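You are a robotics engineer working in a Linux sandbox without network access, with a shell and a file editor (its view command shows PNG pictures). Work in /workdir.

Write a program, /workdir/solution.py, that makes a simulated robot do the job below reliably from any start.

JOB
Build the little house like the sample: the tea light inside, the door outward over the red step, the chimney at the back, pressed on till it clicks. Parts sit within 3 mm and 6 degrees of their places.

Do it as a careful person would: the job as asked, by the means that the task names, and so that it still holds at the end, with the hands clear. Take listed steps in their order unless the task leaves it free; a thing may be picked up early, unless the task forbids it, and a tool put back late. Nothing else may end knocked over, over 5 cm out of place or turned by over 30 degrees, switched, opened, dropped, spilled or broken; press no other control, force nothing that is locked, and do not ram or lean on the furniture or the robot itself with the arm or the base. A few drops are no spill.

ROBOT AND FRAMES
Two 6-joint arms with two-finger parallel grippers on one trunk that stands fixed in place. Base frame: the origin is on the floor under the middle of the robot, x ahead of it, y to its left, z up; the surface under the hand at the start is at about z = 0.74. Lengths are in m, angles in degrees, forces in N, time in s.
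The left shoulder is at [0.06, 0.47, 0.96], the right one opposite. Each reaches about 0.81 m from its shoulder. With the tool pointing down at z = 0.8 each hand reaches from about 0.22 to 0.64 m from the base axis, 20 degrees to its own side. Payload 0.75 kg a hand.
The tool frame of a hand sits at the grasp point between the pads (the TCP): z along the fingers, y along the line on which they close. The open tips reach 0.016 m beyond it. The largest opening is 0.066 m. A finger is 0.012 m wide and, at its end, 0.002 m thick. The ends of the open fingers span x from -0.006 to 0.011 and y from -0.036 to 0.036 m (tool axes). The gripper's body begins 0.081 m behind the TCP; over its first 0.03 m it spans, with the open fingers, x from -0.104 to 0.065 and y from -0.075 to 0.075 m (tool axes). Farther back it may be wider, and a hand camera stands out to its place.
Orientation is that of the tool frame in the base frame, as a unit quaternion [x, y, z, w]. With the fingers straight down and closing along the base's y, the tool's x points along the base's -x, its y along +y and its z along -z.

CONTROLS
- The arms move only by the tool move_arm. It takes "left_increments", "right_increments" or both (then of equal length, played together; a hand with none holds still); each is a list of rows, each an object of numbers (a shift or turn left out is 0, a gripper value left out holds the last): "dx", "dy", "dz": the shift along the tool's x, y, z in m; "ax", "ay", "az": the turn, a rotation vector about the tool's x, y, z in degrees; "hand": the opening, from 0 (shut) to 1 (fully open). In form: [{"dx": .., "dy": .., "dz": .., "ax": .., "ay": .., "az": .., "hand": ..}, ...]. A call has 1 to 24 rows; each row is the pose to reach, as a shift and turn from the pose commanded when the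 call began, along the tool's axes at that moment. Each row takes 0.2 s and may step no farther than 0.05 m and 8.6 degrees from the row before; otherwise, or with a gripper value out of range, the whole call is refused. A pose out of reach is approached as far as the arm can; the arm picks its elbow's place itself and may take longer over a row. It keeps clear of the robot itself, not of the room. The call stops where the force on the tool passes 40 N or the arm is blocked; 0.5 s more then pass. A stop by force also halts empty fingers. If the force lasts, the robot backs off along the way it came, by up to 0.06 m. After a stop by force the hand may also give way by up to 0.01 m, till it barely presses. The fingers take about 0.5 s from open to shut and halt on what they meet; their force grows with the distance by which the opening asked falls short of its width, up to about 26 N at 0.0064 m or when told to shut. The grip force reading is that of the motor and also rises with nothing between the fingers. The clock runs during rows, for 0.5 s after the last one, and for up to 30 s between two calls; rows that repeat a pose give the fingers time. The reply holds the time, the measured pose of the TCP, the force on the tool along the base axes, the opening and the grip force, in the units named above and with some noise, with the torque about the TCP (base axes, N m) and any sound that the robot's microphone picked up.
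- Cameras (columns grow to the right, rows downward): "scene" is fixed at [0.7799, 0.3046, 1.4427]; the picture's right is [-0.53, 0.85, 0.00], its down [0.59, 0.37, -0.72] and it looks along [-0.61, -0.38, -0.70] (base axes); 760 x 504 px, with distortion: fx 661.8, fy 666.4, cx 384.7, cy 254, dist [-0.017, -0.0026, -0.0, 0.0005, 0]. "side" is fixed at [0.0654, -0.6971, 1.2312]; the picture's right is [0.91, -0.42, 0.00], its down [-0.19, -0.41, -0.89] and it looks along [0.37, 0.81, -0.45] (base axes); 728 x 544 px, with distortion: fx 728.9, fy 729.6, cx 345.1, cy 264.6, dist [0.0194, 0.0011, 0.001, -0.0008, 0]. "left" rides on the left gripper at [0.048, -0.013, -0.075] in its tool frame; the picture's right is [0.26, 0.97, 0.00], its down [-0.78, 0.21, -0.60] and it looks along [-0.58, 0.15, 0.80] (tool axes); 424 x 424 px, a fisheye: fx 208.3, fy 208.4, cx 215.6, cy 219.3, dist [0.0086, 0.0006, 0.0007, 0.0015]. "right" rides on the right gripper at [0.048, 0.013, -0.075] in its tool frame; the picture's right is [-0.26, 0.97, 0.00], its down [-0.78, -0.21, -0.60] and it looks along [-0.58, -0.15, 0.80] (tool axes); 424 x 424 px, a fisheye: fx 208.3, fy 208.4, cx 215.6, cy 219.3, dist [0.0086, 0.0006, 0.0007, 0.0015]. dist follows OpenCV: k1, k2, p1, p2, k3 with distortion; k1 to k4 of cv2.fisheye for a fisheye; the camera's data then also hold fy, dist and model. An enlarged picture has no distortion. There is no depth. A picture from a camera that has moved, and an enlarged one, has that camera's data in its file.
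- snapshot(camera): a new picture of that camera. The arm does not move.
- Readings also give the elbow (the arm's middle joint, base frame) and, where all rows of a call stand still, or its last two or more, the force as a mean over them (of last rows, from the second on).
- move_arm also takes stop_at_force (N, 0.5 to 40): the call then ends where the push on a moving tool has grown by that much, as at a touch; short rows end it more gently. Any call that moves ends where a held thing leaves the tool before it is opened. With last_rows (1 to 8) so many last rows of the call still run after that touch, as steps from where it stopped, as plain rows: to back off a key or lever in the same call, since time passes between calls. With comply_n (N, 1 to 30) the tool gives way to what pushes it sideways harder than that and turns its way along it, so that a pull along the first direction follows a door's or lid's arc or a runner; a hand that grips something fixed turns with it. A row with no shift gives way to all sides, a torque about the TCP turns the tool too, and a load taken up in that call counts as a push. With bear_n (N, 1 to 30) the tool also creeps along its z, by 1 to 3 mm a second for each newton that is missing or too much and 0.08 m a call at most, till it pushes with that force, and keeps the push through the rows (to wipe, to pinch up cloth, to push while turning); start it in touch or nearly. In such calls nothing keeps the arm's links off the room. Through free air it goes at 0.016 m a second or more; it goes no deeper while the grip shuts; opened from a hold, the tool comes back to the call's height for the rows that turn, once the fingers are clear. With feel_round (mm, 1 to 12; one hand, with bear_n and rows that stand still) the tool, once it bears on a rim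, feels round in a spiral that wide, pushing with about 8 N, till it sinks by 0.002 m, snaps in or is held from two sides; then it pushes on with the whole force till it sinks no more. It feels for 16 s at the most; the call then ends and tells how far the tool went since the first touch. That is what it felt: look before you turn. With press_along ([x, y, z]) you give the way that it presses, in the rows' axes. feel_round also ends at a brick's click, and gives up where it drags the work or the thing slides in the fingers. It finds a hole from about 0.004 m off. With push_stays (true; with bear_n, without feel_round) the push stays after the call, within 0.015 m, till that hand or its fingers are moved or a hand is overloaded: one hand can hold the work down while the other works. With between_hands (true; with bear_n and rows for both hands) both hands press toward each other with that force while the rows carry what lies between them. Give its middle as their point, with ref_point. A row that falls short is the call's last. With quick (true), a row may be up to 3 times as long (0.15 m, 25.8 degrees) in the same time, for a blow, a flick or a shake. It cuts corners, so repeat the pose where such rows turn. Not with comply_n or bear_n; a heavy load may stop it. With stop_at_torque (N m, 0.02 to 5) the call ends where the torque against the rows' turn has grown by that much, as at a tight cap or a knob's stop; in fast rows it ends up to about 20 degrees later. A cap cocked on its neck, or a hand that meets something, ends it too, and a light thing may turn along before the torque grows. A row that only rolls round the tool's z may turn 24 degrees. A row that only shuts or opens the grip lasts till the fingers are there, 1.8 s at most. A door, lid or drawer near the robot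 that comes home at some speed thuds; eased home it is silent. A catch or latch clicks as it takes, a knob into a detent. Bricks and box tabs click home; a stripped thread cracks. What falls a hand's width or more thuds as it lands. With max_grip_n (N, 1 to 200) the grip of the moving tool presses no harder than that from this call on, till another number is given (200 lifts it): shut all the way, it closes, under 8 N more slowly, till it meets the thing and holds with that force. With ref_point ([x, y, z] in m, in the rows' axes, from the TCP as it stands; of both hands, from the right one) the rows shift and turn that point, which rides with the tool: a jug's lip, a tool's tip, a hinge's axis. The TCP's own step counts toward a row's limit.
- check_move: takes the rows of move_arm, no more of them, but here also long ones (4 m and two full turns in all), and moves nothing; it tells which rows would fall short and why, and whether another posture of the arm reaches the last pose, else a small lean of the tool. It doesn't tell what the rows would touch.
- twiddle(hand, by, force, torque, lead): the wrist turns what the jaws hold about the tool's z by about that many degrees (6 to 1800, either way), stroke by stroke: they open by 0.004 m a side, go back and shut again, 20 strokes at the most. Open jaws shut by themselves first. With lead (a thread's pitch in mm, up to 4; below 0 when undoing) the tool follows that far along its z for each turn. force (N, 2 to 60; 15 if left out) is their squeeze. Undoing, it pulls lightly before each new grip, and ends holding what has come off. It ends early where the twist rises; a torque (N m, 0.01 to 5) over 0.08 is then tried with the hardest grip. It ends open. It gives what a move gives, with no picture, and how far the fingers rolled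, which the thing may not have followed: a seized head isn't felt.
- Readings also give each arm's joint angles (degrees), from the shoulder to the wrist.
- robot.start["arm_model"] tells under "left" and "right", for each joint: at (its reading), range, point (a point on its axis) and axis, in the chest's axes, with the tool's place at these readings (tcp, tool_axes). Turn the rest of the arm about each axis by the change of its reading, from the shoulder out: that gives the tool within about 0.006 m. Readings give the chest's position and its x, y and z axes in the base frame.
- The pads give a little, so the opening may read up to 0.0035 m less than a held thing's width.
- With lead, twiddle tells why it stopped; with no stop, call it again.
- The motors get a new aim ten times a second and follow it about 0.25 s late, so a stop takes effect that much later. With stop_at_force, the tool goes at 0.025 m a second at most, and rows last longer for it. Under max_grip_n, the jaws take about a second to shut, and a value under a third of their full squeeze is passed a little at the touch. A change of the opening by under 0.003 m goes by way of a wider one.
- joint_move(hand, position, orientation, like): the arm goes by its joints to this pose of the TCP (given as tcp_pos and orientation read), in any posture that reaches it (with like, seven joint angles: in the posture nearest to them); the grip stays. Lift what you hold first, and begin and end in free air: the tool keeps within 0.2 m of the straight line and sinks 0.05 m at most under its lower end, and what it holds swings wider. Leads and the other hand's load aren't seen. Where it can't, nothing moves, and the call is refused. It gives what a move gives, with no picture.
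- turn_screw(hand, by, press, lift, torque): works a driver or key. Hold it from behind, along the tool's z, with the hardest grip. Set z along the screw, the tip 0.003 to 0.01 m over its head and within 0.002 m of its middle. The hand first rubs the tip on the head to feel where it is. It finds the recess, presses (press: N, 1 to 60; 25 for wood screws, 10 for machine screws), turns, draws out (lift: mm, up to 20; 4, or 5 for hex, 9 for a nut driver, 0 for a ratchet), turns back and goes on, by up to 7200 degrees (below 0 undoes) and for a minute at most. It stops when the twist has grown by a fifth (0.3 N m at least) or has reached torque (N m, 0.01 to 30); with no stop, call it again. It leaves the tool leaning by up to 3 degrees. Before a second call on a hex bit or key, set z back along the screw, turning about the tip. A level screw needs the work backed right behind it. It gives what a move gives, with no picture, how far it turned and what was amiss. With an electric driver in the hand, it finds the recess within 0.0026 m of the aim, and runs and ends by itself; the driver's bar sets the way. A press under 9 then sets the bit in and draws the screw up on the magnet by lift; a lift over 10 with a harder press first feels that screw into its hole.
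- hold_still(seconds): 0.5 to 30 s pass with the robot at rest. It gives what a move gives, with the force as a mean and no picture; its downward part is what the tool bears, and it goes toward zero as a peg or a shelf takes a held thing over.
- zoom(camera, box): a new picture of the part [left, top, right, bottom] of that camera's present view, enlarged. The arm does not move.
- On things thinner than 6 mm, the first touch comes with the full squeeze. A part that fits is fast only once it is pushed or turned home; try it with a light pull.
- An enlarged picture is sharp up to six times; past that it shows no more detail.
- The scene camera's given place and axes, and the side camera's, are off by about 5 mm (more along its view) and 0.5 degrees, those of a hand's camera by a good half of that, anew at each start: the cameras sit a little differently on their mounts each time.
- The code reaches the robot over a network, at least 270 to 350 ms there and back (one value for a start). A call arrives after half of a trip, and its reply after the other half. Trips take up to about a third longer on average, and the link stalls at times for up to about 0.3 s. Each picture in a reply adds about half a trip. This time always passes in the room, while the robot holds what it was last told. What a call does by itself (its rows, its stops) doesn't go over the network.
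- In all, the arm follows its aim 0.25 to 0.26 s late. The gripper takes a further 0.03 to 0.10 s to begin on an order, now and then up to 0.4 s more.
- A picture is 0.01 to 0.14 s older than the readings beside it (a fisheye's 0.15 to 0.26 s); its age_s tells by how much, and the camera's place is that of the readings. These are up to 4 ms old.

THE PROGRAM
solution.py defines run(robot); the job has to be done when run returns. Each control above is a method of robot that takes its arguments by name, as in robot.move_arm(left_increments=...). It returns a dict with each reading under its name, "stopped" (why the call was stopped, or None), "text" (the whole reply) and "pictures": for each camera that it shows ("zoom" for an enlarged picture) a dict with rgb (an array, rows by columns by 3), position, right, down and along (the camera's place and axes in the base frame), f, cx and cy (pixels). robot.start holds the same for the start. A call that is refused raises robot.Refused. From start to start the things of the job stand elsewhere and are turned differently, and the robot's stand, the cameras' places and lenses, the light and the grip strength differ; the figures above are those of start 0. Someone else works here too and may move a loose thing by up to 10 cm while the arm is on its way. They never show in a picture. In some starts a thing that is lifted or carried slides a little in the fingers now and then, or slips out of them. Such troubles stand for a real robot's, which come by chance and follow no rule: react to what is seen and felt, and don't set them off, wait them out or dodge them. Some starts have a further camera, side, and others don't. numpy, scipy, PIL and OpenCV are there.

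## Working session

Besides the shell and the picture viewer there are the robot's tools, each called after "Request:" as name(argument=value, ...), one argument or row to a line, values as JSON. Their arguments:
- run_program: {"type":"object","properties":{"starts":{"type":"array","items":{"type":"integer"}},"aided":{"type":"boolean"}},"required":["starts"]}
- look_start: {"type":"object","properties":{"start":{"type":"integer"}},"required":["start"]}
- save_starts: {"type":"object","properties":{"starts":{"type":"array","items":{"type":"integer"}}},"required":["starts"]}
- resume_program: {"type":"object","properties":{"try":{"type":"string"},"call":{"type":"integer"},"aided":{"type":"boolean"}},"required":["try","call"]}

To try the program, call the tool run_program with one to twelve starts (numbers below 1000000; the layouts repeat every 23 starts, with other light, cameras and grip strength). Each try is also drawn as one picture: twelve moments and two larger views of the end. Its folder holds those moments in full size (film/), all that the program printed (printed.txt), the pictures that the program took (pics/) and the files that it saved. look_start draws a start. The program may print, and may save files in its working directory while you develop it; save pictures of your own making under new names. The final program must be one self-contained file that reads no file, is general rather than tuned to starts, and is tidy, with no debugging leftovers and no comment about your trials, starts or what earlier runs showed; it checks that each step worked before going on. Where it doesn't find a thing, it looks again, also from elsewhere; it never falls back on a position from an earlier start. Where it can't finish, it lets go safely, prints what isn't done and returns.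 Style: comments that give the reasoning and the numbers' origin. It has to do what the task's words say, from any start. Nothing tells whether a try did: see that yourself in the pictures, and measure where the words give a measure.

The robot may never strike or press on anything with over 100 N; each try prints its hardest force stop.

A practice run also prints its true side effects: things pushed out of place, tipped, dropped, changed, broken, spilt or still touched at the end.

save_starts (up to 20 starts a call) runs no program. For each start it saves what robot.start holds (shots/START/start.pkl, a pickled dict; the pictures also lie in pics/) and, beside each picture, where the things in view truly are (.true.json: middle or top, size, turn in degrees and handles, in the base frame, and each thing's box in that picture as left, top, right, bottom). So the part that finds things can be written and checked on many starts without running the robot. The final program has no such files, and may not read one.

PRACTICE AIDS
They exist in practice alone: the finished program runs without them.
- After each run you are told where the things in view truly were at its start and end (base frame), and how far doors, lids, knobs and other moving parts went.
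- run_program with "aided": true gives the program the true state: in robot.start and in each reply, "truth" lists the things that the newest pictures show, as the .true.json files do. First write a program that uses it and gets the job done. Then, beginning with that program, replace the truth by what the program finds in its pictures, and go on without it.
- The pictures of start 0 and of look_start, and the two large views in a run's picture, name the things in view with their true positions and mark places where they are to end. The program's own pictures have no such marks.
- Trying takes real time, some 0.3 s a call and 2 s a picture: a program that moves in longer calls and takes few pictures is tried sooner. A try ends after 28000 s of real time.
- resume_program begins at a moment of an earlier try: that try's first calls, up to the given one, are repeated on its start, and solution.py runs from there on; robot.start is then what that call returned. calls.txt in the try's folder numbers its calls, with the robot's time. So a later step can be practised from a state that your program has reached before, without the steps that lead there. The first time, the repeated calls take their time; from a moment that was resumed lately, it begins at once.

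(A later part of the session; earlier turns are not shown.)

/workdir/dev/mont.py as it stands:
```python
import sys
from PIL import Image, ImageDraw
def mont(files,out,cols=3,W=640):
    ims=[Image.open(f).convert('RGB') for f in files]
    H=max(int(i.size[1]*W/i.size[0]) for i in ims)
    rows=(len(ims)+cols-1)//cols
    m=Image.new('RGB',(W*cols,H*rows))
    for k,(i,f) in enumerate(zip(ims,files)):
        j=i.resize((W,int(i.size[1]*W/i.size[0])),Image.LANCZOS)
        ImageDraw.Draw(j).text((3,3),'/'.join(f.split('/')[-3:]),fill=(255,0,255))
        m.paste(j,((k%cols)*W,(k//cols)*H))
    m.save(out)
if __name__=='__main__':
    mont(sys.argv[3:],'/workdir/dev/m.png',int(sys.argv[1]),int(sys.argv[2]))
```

View /workdir/dev/m.png

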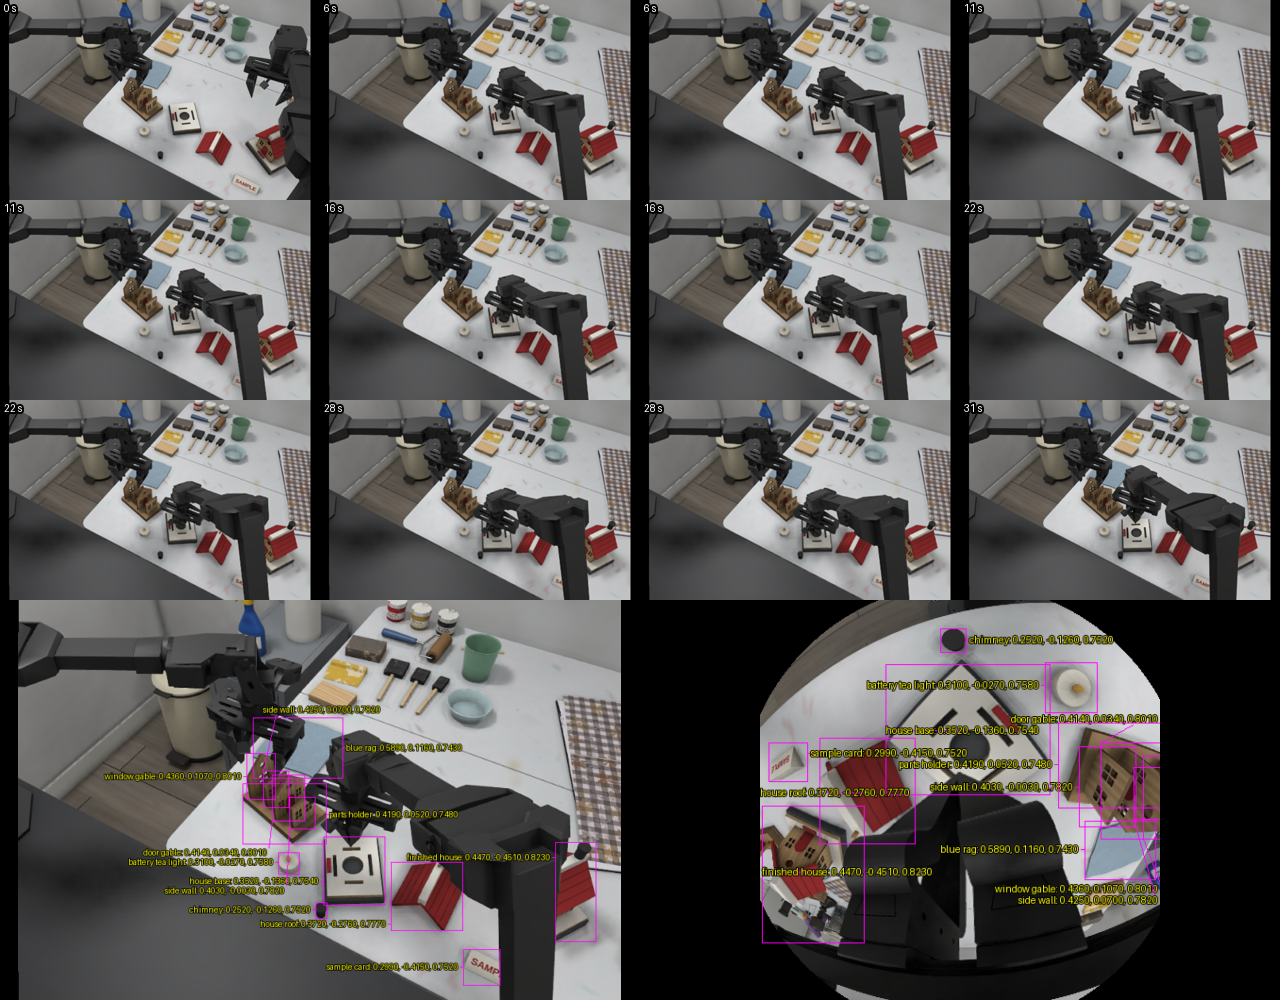

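```bash
cd /workdir; cat > dev/lib1.py <<'E'
import numpy as np, pickle, time, cv2
from scipy.spatial.transform import Rotation as Rot
DOWN=np.diag([-1.,1,-1])
def rz(a):
    a=np.radians(a);c,s=np.cos(a),np.sin(a);return np.array([[c,-s,0],[s,c,0],[0,0,1]])
def ry(a):
    a=np.radians(a);c,s=np.cos(a),np.sin(a);return np.array([[c,0,s],[0,1,0],[-s,0,c]])
def rx(a):
    a=np.radians(a);c,s=np.cos(a),np.sin(a);return np.array([[1,0,0],[0,c,-s],[0,s,c]])
def pose(p=(0,0,0),R=None):
    T=np.eye(4);T[:3,3]=p
    if R is not None:T[:3,:3]=R
    return T
inv=np.linalg.inv
SG={'left':-1,'right':1}
def fk(side,q):
    s=SG[side];A=rz(s*q[0]);B=A@ry(q[1]+q[2]);R=B@rz(s*q[3])@ry(q[4])@rz(s*q[5])
    return pose(np.array([.06,-s*.47,.96])+A@ry(q[1])@[.05955,0,.3]+B[:,2]*.3+R[:,2]*.1998,R)
def wrap(a): return (a+180)%360-180
def ik(side,T):
    s=SG[side];w=T[:3,3]-T[:3,2]*.1998-[.06,-s*.47,.96]
    az=np.degrees(np.arctan2(w[1],w[0]));r=np.hypot(*w[:2]);d=np.linalg.norm(w);a=np.hypot(.05955,.3);o=np.degrees(np.arctan2(.05955,.3))
    if d>a+.3: return None
    up=np.degrees(np.arctan2(r,w[2])-np.arccos((a*a+d*d-.09)/(2*a*d)));bend=np.degrees(np.arccos((d*d-a*a-.09)/(.6*a)))
    M=(rz(az)@ry(up+bend)).T@T[:3,:3]
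    return np.array([s*az,up-o,bend+o,s*np.degrees(np.arctan2(M[1,2],M[0,2])),np.degrees(np.arccos(M[2,2])),s*np.degrees(np.arctan2(M[2,1],-M[2,0]))])
LOG=[]
def save(): pickle.dump(LOG,open('log.pkl','wb'))
class Arm:
    def __init__(s,robot,side):
        s.r=robot;s.side=side;s.last=robot.start
        s.T=s.meas();s.q=ik(side,s.T)
    def meas(s):
        return pose(s.last[s.side+'_tcp_pos'],Rot.from_quat(s.last[s.side+'_orientation']).as_matrix())
    def rows(s,Ts,hand=None,tag='',**kw):
        for i in range(0,len(Ts),24):
            rows=[]
            for T in Ts[i:i+24]:
                D=inv(s.T)@T
                r=dict(zip(['dx','dy','dz','ax','ay','az'],map(float,np.r_[D[:3,3],Rot.from_matrix(D[:3,:3]).as_rotvec(degrees=True)])))
                if hand is not None: r['hand']=hand
                rows.append(r)
            s.last=s.r.move_arm(**{s.side+'_increments':rows},**kw)
            s.T=T;s.q=ik(s.side,T)
            LOG.append(dict(kind='move',side=s.side,tag=tag,T=T,q=s.q,o={k:v for k,v in s.last.items() if k!='pictures'}))
            if s.last['stopped']: print('STOP',tag,s.last['stopped']);break
        return s.last
    def go(s,p=None,R=None,hand=None,step=0.03,hold=0,**kw):
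        p=s.T[:3,3] if p is None else np.array(p,float);R=s.T[:3,:3] if R is None else R
        d=p-s.T[:3,3];w=Rot.from_matrix(s.T[:3,:3].T@R).as_rotvec(degrees=True)
        n=int(max(1,np.ceil(np.linalg.norm(d)/step),np.ceil(np.linalg.norm(w)/8)))
        return s.rows([pose(s.T[:3,3]+d*f,s.T[:3,:3]@Rot.from_rotvec(w*f,degrees=True).as_matrix()) for f in list(np.arange(1,n+1)/n)+[1]*hold],hand,**kw)
    def goq(s,qs,**kw): return s.rows([fk(s.side,q) for q in qs],**kw)
    def snap(s,tag='',box=None,cam=None):
        cam=cam or s.side
        o=s.r.snapshot(camera=cam) if box is None else s.r.zoom(camera=cam,box=[int(b) for b in box])
        p=o['pictures'][cam if box is None else 'zoom']
        LOG.append(dict(kind='pic',side=s.side,cam=cam,tag=tag,p=p,box=box,T=s.T,q=s.q,o={k:v for k,v in s.last.items() if k!='pictures'},truth=o.get('truth')))
        return o
    def zoomat(s,cam,c,size,tag=''):
        p=s.r.start['pictures'][cam];H,W=p['rgb'].shape[:2]
        d=np.array(c)-p['position'];z=d@p['along']
        u=p['cx']+p['f']*(d@p['right'])/z;v=p['cy']+p['f']*(d@p['down'])/z;r=size*0.5*p['f']/z+8
        b=[max(0,u-r),max(0,v-r),min(W,u+r),min(H,v+r)]
        if b[2]-b[0]>10 and b[3]-b[1]>10: return s.snap(tag,b,cam)
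def thing(o,n): return [t for t in o['truth'] if t['name']==n]
E
cat dev/lib1.py > solution.py; cat >> solution.py <<'E'
def run(robot):
    R=Arm(robot,'right');L=Arm(robot,'left')
    L.go([0.3,0.3,1.05],DOWN);R.go([0.3,-0.4,1.1],DOWN)
    for cam in ['scene','side']:
        for n,sz,dz in [('house base',.17,0),('house roof',.14,0),('parts holder',.2,.04),('finished house',.2,0),('battery tea light',.07,0),('chimney',.07,0)]:
            t=thing(robot.start,n)
            if t: R.zoomat(cam,np.array(t[0]['centre'])+[0,0,dz],sz,n)
    b=np.array(thing(robot.start,'house base')[0]['centre'])
    R.go([b[0],b[1],1.0],DOWN)
    R.go([b[0],b[1],0.86],DOWN,hold=2)
    q0=R.q.copy()
    for j in range(6):
        for k,a in enumerate([2,1.6,1.2,.8,.4,0,-1,-2,-1.6,-1.2,-.8,-.4,0,1,2,-1,0]):
            R.goq([q0+np.eye(6)[j]*a]*2,tag=f'j{j}')
            if k in (0,5,6,7,12,13): R.snap(f'j{j}',[120,40,320,240])
    rng=np.random.default_rng(0)
    for k in range(24):
        yaw=[0,40,80,120,160,120,60,0,-50,-90,-40,0][k%12]
        Rm=rz(40)@ry(-rng.uniform(0,25))@rx(rng.uniform(-15,15))@rz(yaw-40)@DOWN
        R.go([b[0]+rng.uniform(-.04,.02),b[1]+rng.uniform(-.04,.02),rng.uniform(.88,.95)],Rm,hold=3,tag='cal')
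        R.snap('cal')
    R.go([b[0],b[1],0.86],DOWN,hold=2)
    for j in range(6):
        for k,a in enumerate([2,-2,0]):
            R.goq([q0+np.eye(6)[j]*a]*2,tag=f'e{j}')
    save()
E
```

```text
(no output)
```

Request:
run_program(
  starts=[1,11,15,18],
  aided=true,
)

```text
start 1: the program ran to its end; ended at 270 s after 221 calls; force stops 0; side effects: none; picture: runs/006_start1/film.png
truly, at the start (base frame, m): house base middle [0.433, -0.13, 0.754], turned -144.0 degrees; battery tea light middle [0.31, -0.027, 0.758], turned -67.0 degrees; door gable middle [0.414, 0.034, 0.801], turned -17.0 degrees; window gable middle [0.436, 0.107, 0.801], turned -17.0 degrees; side wall middle [0.425, 0.07, 0.782], turned -17.0 degrees; side wall middle [0.403, -0.003, 0.782], turned -17.0 degrees; house roof middle [0.372, -0.276, 0.777], turned -91.0 degrees; chimney middle [0.252, -0.126, 0.752], turned 35.0 degrees; parts holder middle [0.419, 0.052, 0.748], turned -107.0 degrees; finished house middle [0.447, -0.451, 0.823], turned -125.0 degrees; sample card middle [0.299, -0.415, 0.752], turned -90.0 degrees; staff middle [0.425, -0.637, 0.817], turned -90.0 degrees; blue rag middle [0.589, 0.116, 0.743], its own corners [[0.507, 0.186, 0.743], [0.519, 0.039, 0.743], [0.665, 0.047, 0.746], [0.654, 0.194, 0.743]], 100% lying open; decoupage glue jar middle [0.583, -0.652, 0.788], turned -110.0 degrees; nutcracker arm middle [0.425, -0.685, 0.78], turned -90.0 degrees; toy drum middle [0.34, -0.65, 0.752], turned -90.0 degrees
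truly, at the end (base frame, m): house base middle [0.433, -0.13, 0.754], turned -144.0 degrees; battery tea light middle [0.31, -0.027, 0.758], turned -67.0 degrees; door gable middle [0.414, 0.034, 0.801], turned -17.0 degrees; window gable middle [0.436, 0.107, 0.801], turned -17.0 degrees; side wall middle [0.425, 0.07, 0.782], turned -17.0 degrees; side wall middle [0.403, -0.003, 0.782], turned -17.0 degrees; house roof middle [0.372, -0.276, 0.777], turned -91.0 degrees; chimney middle [0.252, -0.126, 0.752], turned 35.0 degrees; parts holder middle [0.419, 0.052, 0.748], turned -107.0 degrees; blue rag middle [0.589, 0.116, 0.743], its own corners [[0.507, 0.186, 0.743], [0.519, 0.039, 0.743], [0.665, 0.047, 0.746], [0.654, 0.194, 0.743]], 100% lying open; finished house middle [0.447, -0.451, 0.823], turned -125.0 degrees; sample card middle [0.299, -0.415, 0.752], turned -90.0 degrees; pine shelf block middle [0.762, 0.125, 0.749], turned -94.0 degrees; narrow foam brush middle [0.863, -0.078, 0.745], turned -4.0 degrees

start 11: the program ran to its end; ended at 267 s after 221 calls; force stops 0; side effects: none; picture: runs/006_start11/film.png
truly, at the start (base frame, m): house base middle [0.469, -0.159, 0.754], turned -44.0 degrees; battery tea light middle [0.234, 0.042, 0.758], turned 146.0 degrees; door gable middle [0.368, 0.065, 0.801], turned -27.0 degrees; window gable middle [0.402, 0.133, 0.801], turned -27.0 degrees; side wall middle [0.385, 0.099, 0.782], turned -27.0 degrees; side wall middle [0.351, 0.031, 0.782], turned -27.0 degrees; house roof middle [0.294, -0.248, 0.777], turned -101.0 degrees; chimney middle [0.306, -0.049, 0.752], turned -107.0 degrees; parts holder middle [0.377, 0.082, 0.748], turned -117.0 degrees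; finished house middle [0.462, -0.377, 0.823], turned -76.0 degrees; sample card middle [0.299, -0.365, 0.752], turned -90.0 degrees; blue rag middle [0.589, 0.166, 0.743], its own corners [[0.507, 0.236, 0.743], [0.519, 0.089, 0.743], [0.665, 0.097, 0.746], [0.654, 0.244, 0.743]], 100% lying open; staff middle [0.425, -0.587, 0.817], turned -90.0 degrees; toy drum middle [0.34, -0.6, 0.752], turned -90.0 degrees
truly, at the end (base frame, m): house base middle [0.469, -0.159, 0.754], turned -44.0 degrees; battery tea light middle [0.234, 0.042, 0.758], turned 146.0 degrees; door gable middle [0.368, 0.065, 0.801], turned -27.0 degrees; window gable middle [0.402, 0.133, 0.801], turned -27.0 degrees; side wall middle [0.385, 0.099, 0.782], turned -27.0 degrees; side wall middle [0.351, 0.031, 0.782], turned -27.0 degrees; house roof middle [0.294, -0.248, 0.777], turned -101.0 degrees; chimney middle [0.306, -0.049, 0.752], turned -107.0 degrees; finished house middle [0.462, -0.377, 0.823], turned -76.0 degrees; parts holder middle [0.377, 0.082, 0.748], turned -117.0 degrees; sample card middle [0.299, -0.365, 0.752], turned -90.0 degrees; blue rag middle [0.589, 0.166, 0.743], its own corners [[0.507, 0.236, 0.743], [0.519, 0.089, 0.743], [0.665, 0.097, 0.746], [0.654, 0.244, 0.743]], 100% lying open; staff middle [0.425, -0.587, 0.817], turned -90.0 degrees; narrow foam brush middle [0.863, -0.028, 0.745], turned -4.0 degrees; long gingham paper middle [0.739, -0.481, 0.745], its own corners [[0.583, -0.449, 0.745], [0.626, -0.593, 0.745], [0.894, -0.514, 0.745], [0.852, -0.37, 0.745]], 100% lying open

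start 15: the program ran to its end; ended at 276 s after 221 calls; force stops 0; side effects: none; picture: runs/006_start15/film.png
truly, at the start (base frame, m): house base middle [0.415, -0.064, 0.754], turned -68.0 degrees; battery tea light middle [0.27, 0.006, 0.758], turned 110.0 degrees; door gable middle [0.382, 0.097, 0.801], turned 2.0 degrees; window gable middle [0.379, 0.173, 0.801], turned 2.0 degrees; side wall middle [0.38, 0.135, 0.782], turned 2.0 degrees; side wall middle [0.383, 0.059, 0.782], turned 2.0 degrees; house roof middle [0.295, -0.236, 0.777], turned -84.0 degrees; chimney middle [0.266, -0.132, 0.752], turned -33.0 degrees; parts holder middle [0.381, 0.116, 0.748], turned -88.0 degrees; finished house middle [0.452, -0.276, 0.823], turned -93.0 degrees; blue rag middle [0.589, 0.166, 0.743], its own corners [[0.507, 0.236, 0.743], [0.519, 0.089, 0.743], [0.665, 0.097, 0.746], [0.654, 0.244, 0.743]], 100% lying open; sample card middle [0.299, -0.365, 0.752], turned -90.0 degrees
truly, at the end (base frame, m): house base middle [0.415, -0.064, 0.754], turned -68.0 degrees; battery tea light middle [0.27, 0.006, 0.758], turned 110.0 degrees; door gable middle [0.382, 0.097, 0.801], turned 2.0 degrees; window gable middle [0.379, 0.173, 0.801], turned 2.0 degrees; side wall middle [0.38, 0.135, 0.782], turned 2.0 degrees; side wall middle [0.383, 0.059, 0.782], turned 2.0 degrees; house roof middle [0.295, -0.236, 0.777], turned -84.0 degrees; chimney middle [0.266, -0.132, 0.752], turned -33.0 degrees; finished house middle [0.452, -0.276, 0.823], turned -93.0 degrees; parts holder middle [0.381, 0.116, 0.748], turned -88.0 degrees; blue rag middle [0.589, 0.166, 0.743], its own corners [[0.507, 0.236, 0.743], [0.519, 0.089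, 0.743], [0.665, 0.097, 0.746], [0.654, 0.244, 0.743]], 100% lying open; sample card middle [0.299, -0.365, 0.752], turned -90.0 degrees; pine shelf block middle [0.762, 0.175, 0.749], turned -94.0 degrees

start 18: the program ran to its end; ended at 273 s after 221 calls; force stops 0; side effects: none; picture: runs/006_start18/film.png
truly, at the start (base frame, m): house base middle [0.446, -0.163, 0.754], turned -63.0 degrees; battery tea light middle [0.284, -0.217, 0.758], turned -35.0 degrees; door gable middle [0.382, -0.008, 0.801], turned -3.0 degrees; window gable middle [0.386, 0.068, 0.801], turned -3.0 degrees; side wall middle [0.384, 0.03, 0.782], turned -3.0 degrees; side wall middle [0.38, -0.045, 0.782], turned -3.0 degrees; house roof middle [0.313, -0.32, 0.777], turned -81.0 degrees; chimney middle [0.417, -0.275, 0.752], turned -89.0 degrees; parts holder middle [0.383, 0.011, 0.748], turned -93.0 degrees; blue rag middle [0.589, 0.066, 0.743], its own corners [[0.507, 0.136, 0.743], [0.519, -0.011, 0.743], [0.665, -0.003, 0.746], [0.654, 0.144, 0.743]], 100% lying open; finished house middle [0.463, -0.439, 0.823], turned -115.0 degrees; sample card middle [0.299, -0.465, 0.752], turned -90.0 degrees
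truly, at the end (base frame, m): house base middle [0.446, -0.163, 0.754], turned -63.0 degrees; battery tea light middle [0.284, -0.217, 0.758], turned -35.0 degrees; door gable middle [0.382, -0.008, 0.801], turned -3.0 degrees; window gable middle [0.386, 0.068, 0.801], turned -3.0 degrees; side wall middle [0.384, 0.03, 0.782], turned -3.0 degrees; side wall middle [0.38, -0.045, 0.782], turned -3.0 degrees; house roof middle [0.313, -0.32, 0.777], turned -81.0 degrees; chimney middle [0.417, -0.275, 0.752], turned -89.0 degrees; parts holder middle [0.383, 0.011, 0.748], turned -93.0 degrees; finished house middle [0.463, -0.439, 0.823], turned -115.0 degrees; blue rag middle [0.589, 0.066, 0.743], its own corners [[0.507, 0.136, 0.743], [0.519, -0.011, 0.743], [0.665, -0.003, 0.746], [0.654, 0.144, 0.743]], 100% lying open; sample card middle [0.299, -0.465, 0.752], turned -90.0 degrees; pine shelf block middle [0.762, 0.075, 0.749], turned -94.0 degrees; narrow foam brush middle [0.863, -0.128, 0.745], turned -4.0 degrees; medium foam brush middle [0.868, -0.079, 0.745], turned 2.0 degrees
```

```bash
cd /workdir; ls runs; ls runs/*start18
```

```text
003_start1
004_start1
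005_start1
006_start1
006_start11
006_start15
006_start18
calls.txt
film
film.png
log.pkl
pics
printed.txt
solution.py
```

```bash
cd /workdir; cat > dev/a1.py <<'E'
import sys; sys.path.insert(0,'dev')
from lib1 import *
np.set_printoptions(linewidth=200,suppress=True,precision=2)
from scipy.optimize import least_squares
def qread(o,side):
    q=np.array(o[side+'_joint angles'])[[0,1,3,4,5,6]]
    R=Rot.from_quat(o[side+'_orientation']).as_matrix()
    def f(x):
        T=fk(side,x);return np.r_[(x-q)/.04,(T[:3,3]-o[side+'_tcp_pos'])/1e-4,Rot.from_matrix(T[:3,:3]@R.T).as_rotvec(degrees=True)/.05]
    r=least_squares(f,q);return r.x,f(q)
if __name__=='__main__':
  for s in [1,11,15,18]:
    L=pickle.load(open(f'runs/006_start{s}/log.pkl','rb'))
    M=[e for e in L if e['kind']=='move' and e['side']=='right']
    res=np.array([qread(e['o'],'right')[1] for e in M]);print(s,'fk resid mean',res.mean(0)[6:],'sd',res.std(0)[6:])
    for j in range(6):
        E=[e for e in M if e['tag']==f'j{j}'];q0=E[-1]['q'][j]
        if j==0 and s==1: print('  cmd',np.array([e['q'][j]-q0 for e in E]))
        print('  ',j,np.array([qread(e['o'],'right')[0][j]-q0 for e in E]),np.array([qread(e['o'],'right')[0][j]-q0 for e in M if e['tag']==f'e{j}']))
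E
python3 dev/a1.py; python3 dev/mont.py 3 660 $(ls runs/006_start15/pics/*zoom*.png | head -12 | sed -n '3,4p;9,10p') $(ls runs/006_start11/pics/*zoom*.png | sed -n '4p;10p')
```

```text
1 fk resid mean [-1.42  0.34 -0.88 -0.19  0.88  1.45] sd [2.5  2.56 3.12 1.21 1.36 1.12]
  cmd [ 2.   1.6  1.2  0.8  0.4  0.  -1.  -2.  -1.6 -1.2 -0.8 -0.4  0.   1.   2.  -1.   0. ]
   0 [ 1.84  1.84  1.42  1.01  0.78  0.21 -0.76 -1.82 -1.8  -1.48 -1.28 -0.68 -0.45  0.81  1.57 -1.13 -0.4 ] [ 1.95 -1.99 -0.16]
   1 [ 1.8   1.88  1.87  1.86  1.83  1.43  0.63 -0.36 -0.37 -0.43 -0.43 -0.43 -0.16  0.92  1.67  0.54  0.48] [ 1.64 -0.85 -0.33]
   2 [ 1.15  1.2   1.21  1.03  0.53  0.32 -0.88 -1.78 -1.92 -1.71 -1.29 -1.08 -0.6  -0.09  1.32 -1.09 -1.16] [ 1.71 -1.41 -0.57]
   3 [ 1.26  1.29  0.98  0.29  0.29 -0.61 -1.31 -2.32 -2.29 -2.28 -1.48 -0.89 -0.82  0.29  1.39 -1.12 -0.52] [ 1.49 -2.4  -0.68]
   4 [ 1.77  2.01  1.75  0.93  0.54  0.48 -0.99 -1.88 -1.36 -0.95 -0.99 -0.56 -0.08  0.64  2.22 -0.65 -0.19] [ 2.24 -2.08 -0.16]
   5 [ 1.68  1.67  1.7   1.05  1.06  0.4  -0.4  -1.29 -1.31 -1.31 -1.2  -0.62 -0.62  0.37  1.85 -0.43 -0.03] [ 2.04 -1.36 -0.22]
11 fk resid mean [-0.71 -0.04 -0.56  0.05  0.65  1.13] sd [2.62 2.92 3.32 1.2  1.34 1.18]
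   0 [ 1.73  1.75  1.47  1.08  0.57  0.21 -0.88 -1.96 -1.93 -1.43 -1.04 -0.88 -0.44  0.77  1.57 -0.93 -0.25] [ 1.96 -2.01  0.02]
   1 [ 1.9   1.95  1.91  1.92  1.85  1.69  0.42 -0.58 -0.64 -0.63 -0.65 -0.63 -0.08  0.97  1.93  0.58  0.56] [ 1.74 -0.79 -0.27]
   2 [ 1.29  1.38  1.36  0.8   0.6   0.3  -0.8  -1.52 -1.61 -1.62 -1.46 -0.66 -0.63  0.58  1.69 -0.7  -0.62] [ 1.59 -1.28 -0.7 ]
   3 [ 1.9   1.7   1.01  0.92  0.2   0.21 -1.03 -1.8  -1.89 -1.39 -1.08 -0.7  -0.32  0.7   1.59 -0.99 -0.29] [ 1.68 -1.88 -0.24]
   4 [ 2.07  2.08  1.65  1.19  0.74  0.18 -0.7  -1.62 -1.74 -1.42 -0.94 -0.64 -0.25  1.16  2.16 -0.68  0.25] [ 2.5  -1.87 -0.08]
   5 [ 1.49  1.47  1.44  1.44  0.86  0.08 -0.53 -1.95 -1.95 -1.73 -1.12 -1.12 -0.27  0.54  1.75 -0.32 -0.34] [ 1.67 -1.62 -0.44]
15 fk resid mean [-0.58 -0.09 -1.09 -0.2   0.7   1.15] sd [2.76 2.89 3.44 1.27 1.18 1.31]
   0 [ 1.63  1.63  1.19  1.02  0.65  0.25 -0.77 -1.92 -1.92 -1.59 -1.16 -0.71 -0.32  0.77  1.84 -1.12 -0.14] [ 1.88 -2.31 -0.25]
   1 [ 2.08  2.09  2.06  2.08  2.05  1.7   0.68 -0.52 -0.55 -0.54 -0.52 -0.43 -0.19  0.96  2.29  0.64  0.6 ] [ 2.34 -0.42 -0.41]
   2 [ 1.81  1.82  1.51  0.67 -0.03 -0.42 -1.43 -2.71 -2.72 -2.2  -2.1  -1.38 -0.88 -0.25  1.22 -0.86 -0.57] [ 2.04 -2.21 -0.95]
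   3 [ 2.11  1.68  1.68  1.18  0.8   0.38 -0.79 -1.8  -1.8  -1.39 -0.83 -0.31  0.18  1.02  1.98 -0.74 -0.22] [ 1.78 -1.81 -0.02]
   4 [ 2.23  2.31  2.07  1.8   0.99  1.01 -0.03 -1.29 -0.89 -0.8  -0.49 -0.07 -0.2   1.25  2.32 -0.12  0.77] [ 2.23 -1.47  0.18]
   5 [ 1.4   1.39  1.39  1.26  0.67  0.66 -0.51 -1.7  -1.73 -1.47 -1.35 -0.78 -0.72  0.46  1.72 -0.72 -0.5 ] [ 1.6  -1.22 -0.44]
18 fk resid mean [-0.65  0.4   0.03  0.17  0.7   1.08] sd [2.53 2.78 3.13 1.18 1.19 1.27]
   0 [ 2.11  1.97  1.48  1.16  0.7   0.33 -0.88 -1.77 -1.78 -1.34 -1.09 -0.64 -0.05  0.89  1.93 -0.86 -0.02] [ 1.98 -2.22  0.02]
   1 [ 1.48  1.52  1.51  1.53  1.47  1.42  0.24 -0.48 -0.52 -0.55 -0.55 -0.54 -0.37  0.47  1.84  0.39  0.38] [ 1.58 -0.59 -0.25]
   2 [ 1.75  1.67  1.29  0.89  0.41 -0.01 -0.83 -1.49 -1.63 -1.62 -1.49 -0.96 -0.46  0.21  0.99 -0.71 -0.73] [ 1.36 -2.03 -0.98]
   3 [ 1.49  1.52  1.18  0.66  0.34  0.   -0.82 -1.87 -1.87 -1.87 -1.12 -0.6  -0.6   0.69  1.69 -0.89 -0.42] [ 1.87 -1.86 -0.11]
   4 [ 1.77  1.84  1.21  1.1   0.57  0.06 -1.12 -1.64 -1.74 -1.31 -0.62 -0.16 -0.14  0.81  1.58 -0.06 -0.33] [ 1.84 -1.54 -0.16]
   5 [ 1.39  1.39  1.4   1.27  1.23  0.54 -0.65 -1.7  -1.72 -1.69 -1.1  -1.1  -0.51  0.72  1.6  -0.59 -0.37] [ 1.63 -1.67 -0.59]
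```

View /workdir/dev/m.png

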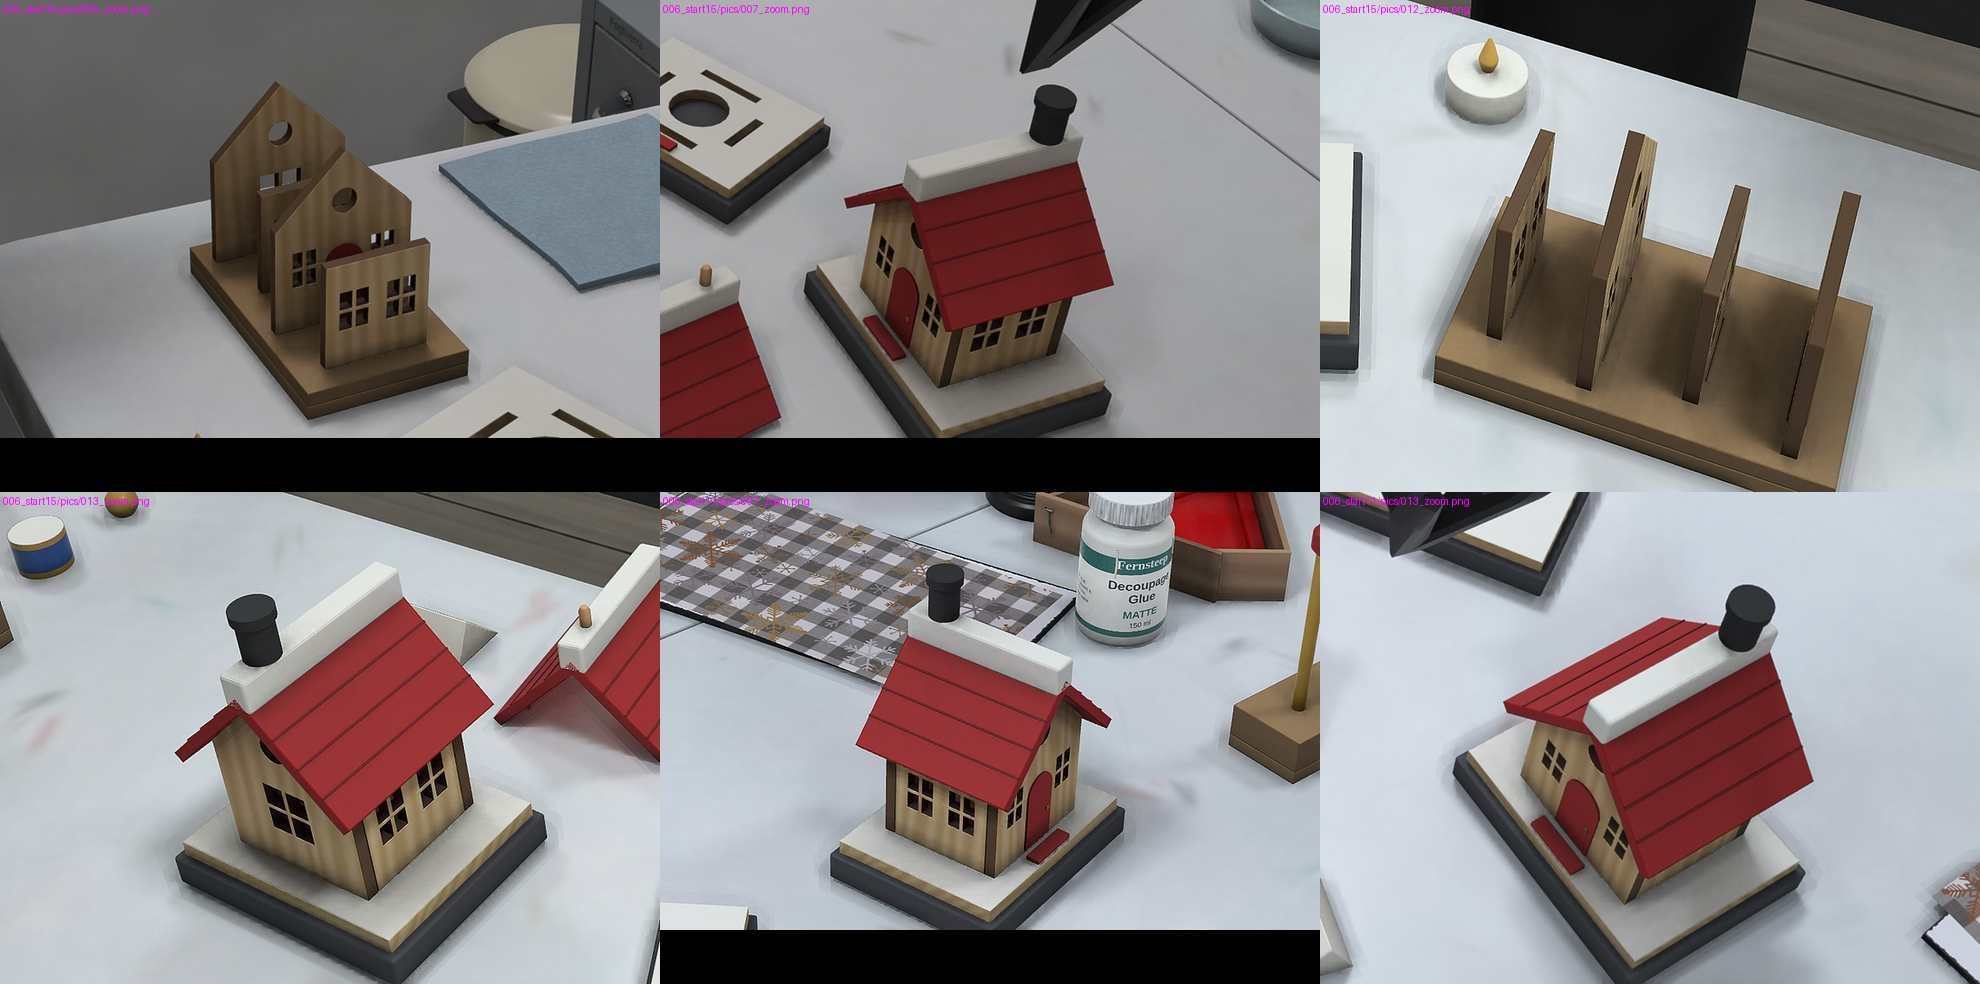

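```bash
cd /workdir; cat dev/lib1.py > solution.py; cat >> solution.py <<'E'
def run(robot):
    R=Arm(robot,'right');L=Arm(robot,'left')
    L.go([0.3,0.3,1.05],DOWN)
    R.go([0.433,-0.13,0.9],DOWN,hold=2)
    q0=R.q.copy()
    for j in range(6):
        for a in list(np.arange(1,26)*.08)+list(2-np.arange(1,36)*.08):
            R.goq([q0+np.eye(6)[j]*a],tag=f'j{j}')
    rng=np.random.default_rng(0)
    for name,amp,per,n in [('A',[.5,1.2,.9,.7,.5,.9],1,24),('B',[.8,1.8,1.3,1,.8,1.3],1,24),('C',[.5,1.2,.9,.7,.5,.9],2,24)]:
        for k in range(20):
            q=q0+rng.normal(0,.4,6)
            R.goq([q+np.array(amp)*(1-i/(n-1))*(-1)**(i//per) for i in range(n)],tag=name)
    save()
E
cat > dev/a2.py <<'E'
from a1 import *
import glob
for f in sorted(glob.glob('runs/007*/log.pkl')):
    L=pickle.load(open(f,'rb'))
    M=[e for e in L if e['kind']=='move' and e['side']=='right']
    q0=M[0]['q']
    for j in range(6):
        E=[e for e in M if e['tag']==f'j{j}']
        print('  ',j,' '.join(str(int(round(100*(qread(e['o'],'right')[0][j]-q0[j])))) for e in E))
    for t in 'ABC':
        E=[e for e in M if e['tag']==t]
        d=np.array([qread(e['o'],'right')[0]-e['q'] for e in E]);p=np.array([e['o']['right_tcp_pos']-e['T'][:3,3] for e in E])*1000
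        print(t,d.mean(0),d.std(0),p.mean(0),p.std(0))
E
```

```text
(no output)
```

Request:
run_program(
  starts=[5],
  aided=true,
)

```text
start 5: the program crashed; ended at 484 s after 383 calls; force stops 0; side effects: none; picture: runs/007_start5/film.png
truly, at the start (base frame, m): house base middle [0.471, -0.036, 0.754], turned 15.0 degrees; battery tea light middle [0.326, -0.063, 0.758], turned 139.0 degrees; door gable middle [0.371, 0.138, 0.801], turned -7.0 degrees; window gable middle [0.38, 0.214, 0.801], turned -7.0 degrees; side wall middle [0.376, 0.176, 0.782], turned -7.0 degrees; side wall middle [0.366, 0.101, 0.782], turned -7.0 degrees; house roof middle [0.441, -0.176, 0.777], turned -83.0 degrees; chimney middle [0.231, 0.012, 0.752], turned 12.0 degrees; parts holder middle [0.373, 0.157, 0.748], turned -97.0 degrees; sample card middle [0.299, -0.315, 0.752], turned -90.0 degrees; finished house middle [0.449, -0.341, 0.823], turned -85.0 degrees
truly, at the end (base frame, m): house base middle [0.471, -0.036, 0.754], turned 15.0 degrees; battery tea light middle [0.326, -0.063, 0.758], turned 139.0 degrees; door gable middle [0.371, 0.138, 0.801], turned -7.0 degrees; window gable middle [0.38, 0.214, 0.801], turned -7.0 degrees; side wall middle [0.376, 0.176, 0.782], turned -7.0 degrees; side wall middle [0.366, 0.101, 0.782], turned -7.0 degrees; house roof middle [0.379, -0.202, 0.777], turned -80.0 degrees; chimney middle [0.231, 0.012, 0.752], turned 12.0 degrees; finished house middle [0.449, -0.341, 0.823], turned -85.0 degrees; sample card middle [0.299, -0.315, 0.752], turned -90.0 degrees; parts holder middle [0.373, 0.157, 0.748], turned -97.0 degrees; blue rag middle [0.589, 0.216, 0.743], its own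 corners [[0.507, 0.286, 0.743], [0.519, 0.139, 0.743], [0.665, 0.147, 0.746], [0.654, 0.294, 0.743]], 100% lying open; staff middle [0.425, -0.537, 0.817], turned -90.0 degrees
Traceback (most recent call last):
  File "solution.py", line 79, in run
    R.goq([q+np.array(amp)*(1-i/(n-1))*(-1)**(i//per) for i in range(n)],tag=name)
    ~~~~~^^^^^^^^^^^^^^^^^^^^^^^^^^^^^^^^^^^^^^^^^^^^^^^^^^^^^^^^^^^^^^^^^^^^^^^^^
  File "solution.py", line 53, in goq
    def goq(s,qs,**kw): return s.rows([fk(s.side,q) for q in qs],**kw)
                               ~~~~~~^^^^^^^^^^^^^^^^^^^^^^^^^^^^^^^^^
  File "solution.py", line 43, in rows
    s.last=s.r.move_arm(**{s.side+'_increments':rows},**kw)
           ~~~~~~~~~~~~^^^^^^^^^^^^^^^^^^^^^^^^^^^^^^^^^^^^
Refused: row 2 steps farther than a row can; nothing moved
```

```bash
cd /workdir; python3 dev/a2.py
```

```text
(no output)
```

```bash
cd /workdir; cat dev/lib1.py > solution.py; cat >> solution.py <<'E'
def run(robot):
  try:
    R=Arm(robot,'right');L=Arm(robot,'left')
    L.go([0.3,0.3,1.05],DOWN)
    R.go([0.433,-0.13,0.95],DOWN,hold=2)
    q0=R.q.copy();sg=np.array([1,-1,1,1,1,1])
    for a in list(np.arange(1,26)*.08)+list(2-np.arange(1,36)*.08):
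        R.goq([q0+sg*a],tag=f'j')
    rng=np.random.default_rng(0)
    for name,amp,per,n in [('A',[.5,1.2,.9,.7,.5,.9],1,16),('B',[.8,1.8,1.3,1,.8,1.3],1,24),('C',[.5,1.2,.9,.7,.5,.9],2,24)]:
        for k in range(10):
            q=q0+rng.normal(0,.4,6)
            R.goq([q+sg*np.array(amp)*(1-i/(n-1))*(-1)**(i//per) for i in range(n)],tag=name)
  finally: save()
E
sed -i "s/007/008/; s/f'j{j}'/'j'/" dev/a2.py
```

```text
(no output)
```

Request:
run_program(
  starts=[5,8],
)

```text
start 5: the program ran to its end; ended at 218 s after 92 calls; force stops 0; side effects: none; picture: runs/008_start5/film.png
truly, at the start (base frame, m): house base middle [0.471, -0.036, 0.754], turned 15.0 degrees; battery tea light middle [0.326, -0.063, 0.758], turned 139.0 degrees; door gable middle [0.371, 0.138, 0.801], turned -7.0 degrees; window gable middle [0.38, 0.214, 0.801], turned -7.0 degrees; side wall middle [0.376, 0.176, 0.782], turned -7.0 degrees; side wall middle [0.366, 0.101, 0.782], turned -7.0 degrees; house roof middle [0.441, -0.176, 0.777], turned -83.0 degrees; chimney middle [0.231, 0.012, 0.752], turned 12.0 degrees; parts holder middle [0.373, 0.157, 0.748], turned -97.0 degrees; sample card middle [0.299, -0.315, 0.752], turned -90.0 degrees; finished house middle [0.449, -0.341, 0.823], turned -85.0 degrees
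truly, at the end (base frame, m): house base middle [0.471, -0.036, 0.754], turned 15.0 degrees; battery tea light middle [0.326, -0.063, 0.758], turned 139.0 degrees; door gable middle [0.371, 0.138, 0.801], turned -7.0 degrees; window gable middle [0.38, 0.214, 0.801], turned -7.0 degrees; side wall middle [0.376, 0.176, 0.782], turned -7.0 degrees; side wall middle [0.366, 0.101, 0.782], turned -7.0 degrees; house roof middle [0.441, -0.176, 0.777], turned -83.0 degrees; chimney middle [0.231, 0.012, 0.752], turned 12.0 degrees; finished house middle [0.449, -0.341, 0.823], turned -85.0 degrees; sample card middle [0.299, -0.315, 0.752], turned -90.0 degrees; parts holder middle [0.373, 0.157, 0.748], turned -97.0 degrees; blue rag middle [0.589, 0.216, 0.743], its own corners [[0.507, 0.286, 0.743], [0.519, 0.139, 0.743], [0.665, 0.147, 0.746], [0.654, 0.294, 0.743]], 100% lying open; staff middle [0.425, -0.537, 0.817], turned -90.0 degrees

start 8: the program ran to its end; ended at 222 s after 92 calls; force stops 0; side effects: none; picture: runs/008_start8/film.png
truly, at the start (base frame, m): house base middle [0.453, -0.005, 0.754], turned -175.0 degrees; battery tea light middle [0.285, -0.006, 0.758], turned -63.0 degrees; door gable middle [0.365, 0.167, 0.801], turned -17.0 degrees; window gable middle [0.386, 0.24, 0.801], turned -17.0 degrees; side wall middle [0.376, 0.204, 0.782], turned -17.0 degrees; side wall middle [0.354, 0.131, 0.782], turned -17.0 degrees; house roof middle [0.327, -0.132, 0.777], turned -90.0 degrees; chimney middle [0.344, 0.029, 0.752], turned 91.0 degrees; parts holder middle [0.37, 0.185, 0.748], turned -107.0 degrees; sample card middle [0.299, -0.265, 0.752], turned -90.0 degrees; finished house middle [0.415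, -0.294, 0.823], turned -76.0 degrees; blue rag middle [0.589, 0.266, 0.743], its own corners [[0.507, 0.336, 0.743], [0.519, 0.189, 0.743], [0.665, 0.197, 0.746], [0.654, 0.344, 0.743]], 100% lying open
truly, at the end (base frame, m): house base middle [0.453, -0.005, 0.754], turned -175.0 degrees; battery tea light middle [0.285, -0.006, 0.758], turned -63.0 degrees; door gable middle [0.365, 0.167, 0.801], turned -17.0 degrees; window gable middle [0.386, 0.24, 0.801], turned -17.0 degrees; side wall middle [0.376, 0.204, 0.782], turned -17.0 degrees; side wall middle [0.354, 0.131, 0.782], turned -17.0 degrees; house roof middle [0.327, -0.132, 0.777], turned -90.0 degrees; chimney middle [0.344, 0.029, 0.752], turned 91.0 degrees; finished house middle [0.415, -0.294, 0.823], turned -76.0 degrees; sample card middle [0.299, -0.265, 0.752], turned -90.0 degrees; parts holder middle [0.37, 0.185, 0.748], turned -107.0 degrees; staff middle [0.425, -0.487, 0.817], turned -90.0 degrees; blue rag middle [0.589, 0.266, 0.743], its own corners [[0.507, 0.336, 0.743], [0.519, 0.189, 0.743], [0.665, 0.197, 0.746], [0.654, 0.344, 0.743]], 100% lying open; decoupage glue lid middle [0.583, -0.502, 0.832], turned -110.0 degrees; toy drum middle [0.34, -0.5, 0.752], turned -90.0 degrees; decoupage glue jar middle [0.583, -0.502, 0.788], turned -110.0 degrees
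```

```bash
cd /workdir; python3 dev/a2.py
```

```text
   0 12 11 10 11 12 13 15 20 35 39 45 44 65 77 83 86 86 92 98 115 141 142 144 147 159 160 162 162 160 159 163 161 157 145 142 140 124 116 108 106 97 97 92 71 55 56 50 31 29 28 22 12 -8 -5 -5 -13 -21 -33 -56 -59
   1 41 39 39 37 37 31 31 29 24 23 15 8 -3 -18 -22 -28 -30 -32 -44 -50 -60 -66 -70 -74 -93 -94 -94 -99 -97 -100 -98 -98 -101 -100 -99 -100 -98 -95 -96 -95 -93 -91 -80 -63 -44 -40 -38 -19 -21 -19 -5 0 22 23 25 36 39 64 80 78
   2 -77 -70 -31 -19 -9 36 46 44 50 50 49 60 62 94 105 102 103 103 111 113 114 132 134 139 160 161 157 162 153 155 149 139 139 136 132 120 100 92 88 87 82 80 81 71 29 20 18 -2 3 0 -7 -10 -36 -40 -41 -48 -50 -74 -100 -101
   3 24 25 24 91 91 88 92 91 90 91 109 128 128 126 124 182 186 186 188 186 186 186 219 219 220 220 219 219 218 203 198 200 189 180 173 168 167 167 121 131 112 108 108 107 107 83 82 77 61 57 58 58 58 6 1 -2 -1 1 -2 -24
   4 89 67 57 50 52 30 30 51 50 52 138 99 103 99 92 149 151 152 150 179 182 179 184 182 182 183 188 190 199 192 195 196 186 184 167 156 154 159 111 96 87 88 81 77 96 97 95 65 37 40 48 44 47 -11 -13 -10 -13 -5 -3 -5
   5 38 32 31 35 35 36 36 49 61 62 66 65 85 96 104 108 103 105 114 133 155 155 159 167 177 178 179 179 178 178 180 179 178 163 160 156 148 139 116 109 96 96 88 67 55 56 48 29 28 28 26 16 -4 -5 -5 -4 -13 -24 -51 -51
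A [-0.16  0.52 -0.2   0.51  0.28 -0.12] [0.1  0.19 0.19 0.06 0.21 0.09] [-0.39  0.11 -3.53] [0.64 0.89 1.23]
B [-0.08  0.52 -0.16  0.5   0.21 -0.14] [0.04 0.13 0.1  0.05 0.16 0.06] [-0.9   0.63 -3.76] [0.39 0.48 1.09]
C [-0.1   0.56 -0.23  0.48  0.16 -0.2 ] [0.05 0.1  0.17 0.12 0.14 0.11] [-0.34  0.75 -3.73] [0.69 0.39 1.55]
   0 -10 -11 -6 -3 -3 16 32 31 32 46 43 58 58 74 82 83 94 96 125 127 132 135 145 160 163 164 167 165 165 165 164 157 156 142 131 121 117 111 112 103 84 74 65 61 51 43 41 34 27 4 -2 -3 -2 -4 -22 -24 -41 -47 -47 -64
   1 5 8 9 8 7 8 5 3 0 -2 -1 -2 -5 -9 -10 -13 -18 -31 -33 -51 -57 -71 -75 -78 -80 -82 -83 -83 -87 -88 -90 -93 -94 -91 -93 -93 -91 -93 -90 -91 -85 -52 -45 -45 -45 -44 -44 -45 -32 -8 -1 4 5 6 28 39 68 68 69 89
   2 -12 -17 -16 -16 -9 -1 18 32 46 63 63 64 68 72 81 82 85 92 92 102 109 141 141 143 141 144 141 140 144 144 144 142 139 134 129 98 94 90 85 82 78 44 32 29 28 31 29 32 31 9 -6 -10 -10 -14 -30 -36 -60 -64 -65 -89
   3 29 33 31 63 69 68 67 98 98 100 129 129 132 132 158 162 162 163 163 188 188 190 219 220 222 222 217 220 219 219 219 219 170 171 169 169 165 168 116 117 111 111 111 110 111 111 68 68 69 67 66 28 20 19 20 22 21 -17 -20 -20
   4 60 60 60 49 39 35 40 40 41 41 90 91 91 91 140 152 152 149 149 159 158 148 229 227 213 209 220 187 180 180 189 190 159 171 169 180 150 155 122 122 115 118 120 69 50 50 26 20 20 35 42 -19 -22 -18 -12 -9 -12 -67 -66 -48
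   5 7 11 8 8 8 27 46 48 49 60 58 76 76 88 96 97 107 108 137 137 139 136 139 157 158 158 160 159 159 159 158 145 147 124 119 109 103 94 97 87 68 58 48 47 36 27 28 26 16 -5 -13 -16 -16 -16 -35 -36 -55 -62 -62 -74
A [-0.07  0.57 -0.28  0.45  0.3  -0.14] [0.05 0.21 0.19 0.06 0.13 0.08] [-0.67  0.7  -3.58] [0.58 0.69 1.99]
B [-0.02  0.57 -0.29  0.44  0.08 -0.15] [0.06 0.14 0.13 0.06 0.17 0.12] [-0.33  1.5  -3.51] [0.62 0.64 0.94]
C [-0.05  0.67 -0.3   0.52  0.21 -0.19] [0.06 0.11 0.18 0.07 0.14 0.08] [-0.61  1.22 -4.33] [0.71 0.43 0.94]
```

```bash
cd /workdir; cat > dev/rect.py <<'E'
import sys; sys.path.insert(0,'dev')
from lib1 import *
def proj(p,X):
    d=X-p['position'];z=d@p['along']
    return p['cx']+p['f']*(d@p['right'])/z,p['cy']+p['f']*(d@p['down'])/z
def rect(p,o,a,b,ra,rb,k=5):
    A,B=np.meshgrid(np.arange(ra[0],ra[1],1/k),np.arange(rb[1],rb[0],-1/k))
    u,v=proj(p,o+A[...,None]*a*1e-3+B[...,None]*b*1e-3)
    im=cv2.remap(p['rgb'],u.astype('f4'),v.astype('f4'),cv2.INTER_CUBIC);g=im.copy()
    for x in range(ra[0],ra[1],10):
        cv2.line(g,((x-ra[0])*k,0),((x-ra[0])*k,9999),(0,255,255),1);cv2.putText(im,str(x),((x-ra[0])*k,10),0,.35,(0,0,255))
    for y in range(rb[0],rb[1],10):
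        cv2.line(g,(0,(rb[1]-y)*k),(9999,(rb[1]-y)*k),(0,255,255),1);cv2.putText(im,str(y),(0,(rb[1]-y)*k),0,.35,(0,0,255))
    return (im*.75+g*.25).astype('u1')
if __name__=='__main__':
    def get(s,cam,tag,name,i=0):
        L=pickle.load(open(f'runs/006_start{s}/log.pkl','rb'))
        e=[e for e in L if e['kind']=='pic' and e['cam']==cam and e['tag']==tag][0]
        t=[t for t in L[0]['o']['truth'] if t['name']==name][i]
        return e['p'],np.array(t['centre'][:2]+[.74]),rz(t['yaw'])
    ims=[]
    p,o,R=get(18,'scene','house base','house base');ims.append(rect(p,o+[0,0,.026],R[:,0],R[:,1],(-70,70),(-70,70)))
    p,o,R=get(15,'scene','parts holder','door gable');ims.append(rect(p,o+[0,0,.016]-R[:,1]*.003,R[:,0],R[:,2],(-70,70),(-30,110)))
    p,o,R=get(15,'side','house roof','house roof');ims.append(rect(p,o+R[:,1]*.046,-R[:,0],R[:,2],(-70,70),(-30,110)))
    cv2.imwrite('dev/m.png',np.hstack(ims)[...,::-1])
E
python3 dev/rect.py
```

```text
(no output)
```

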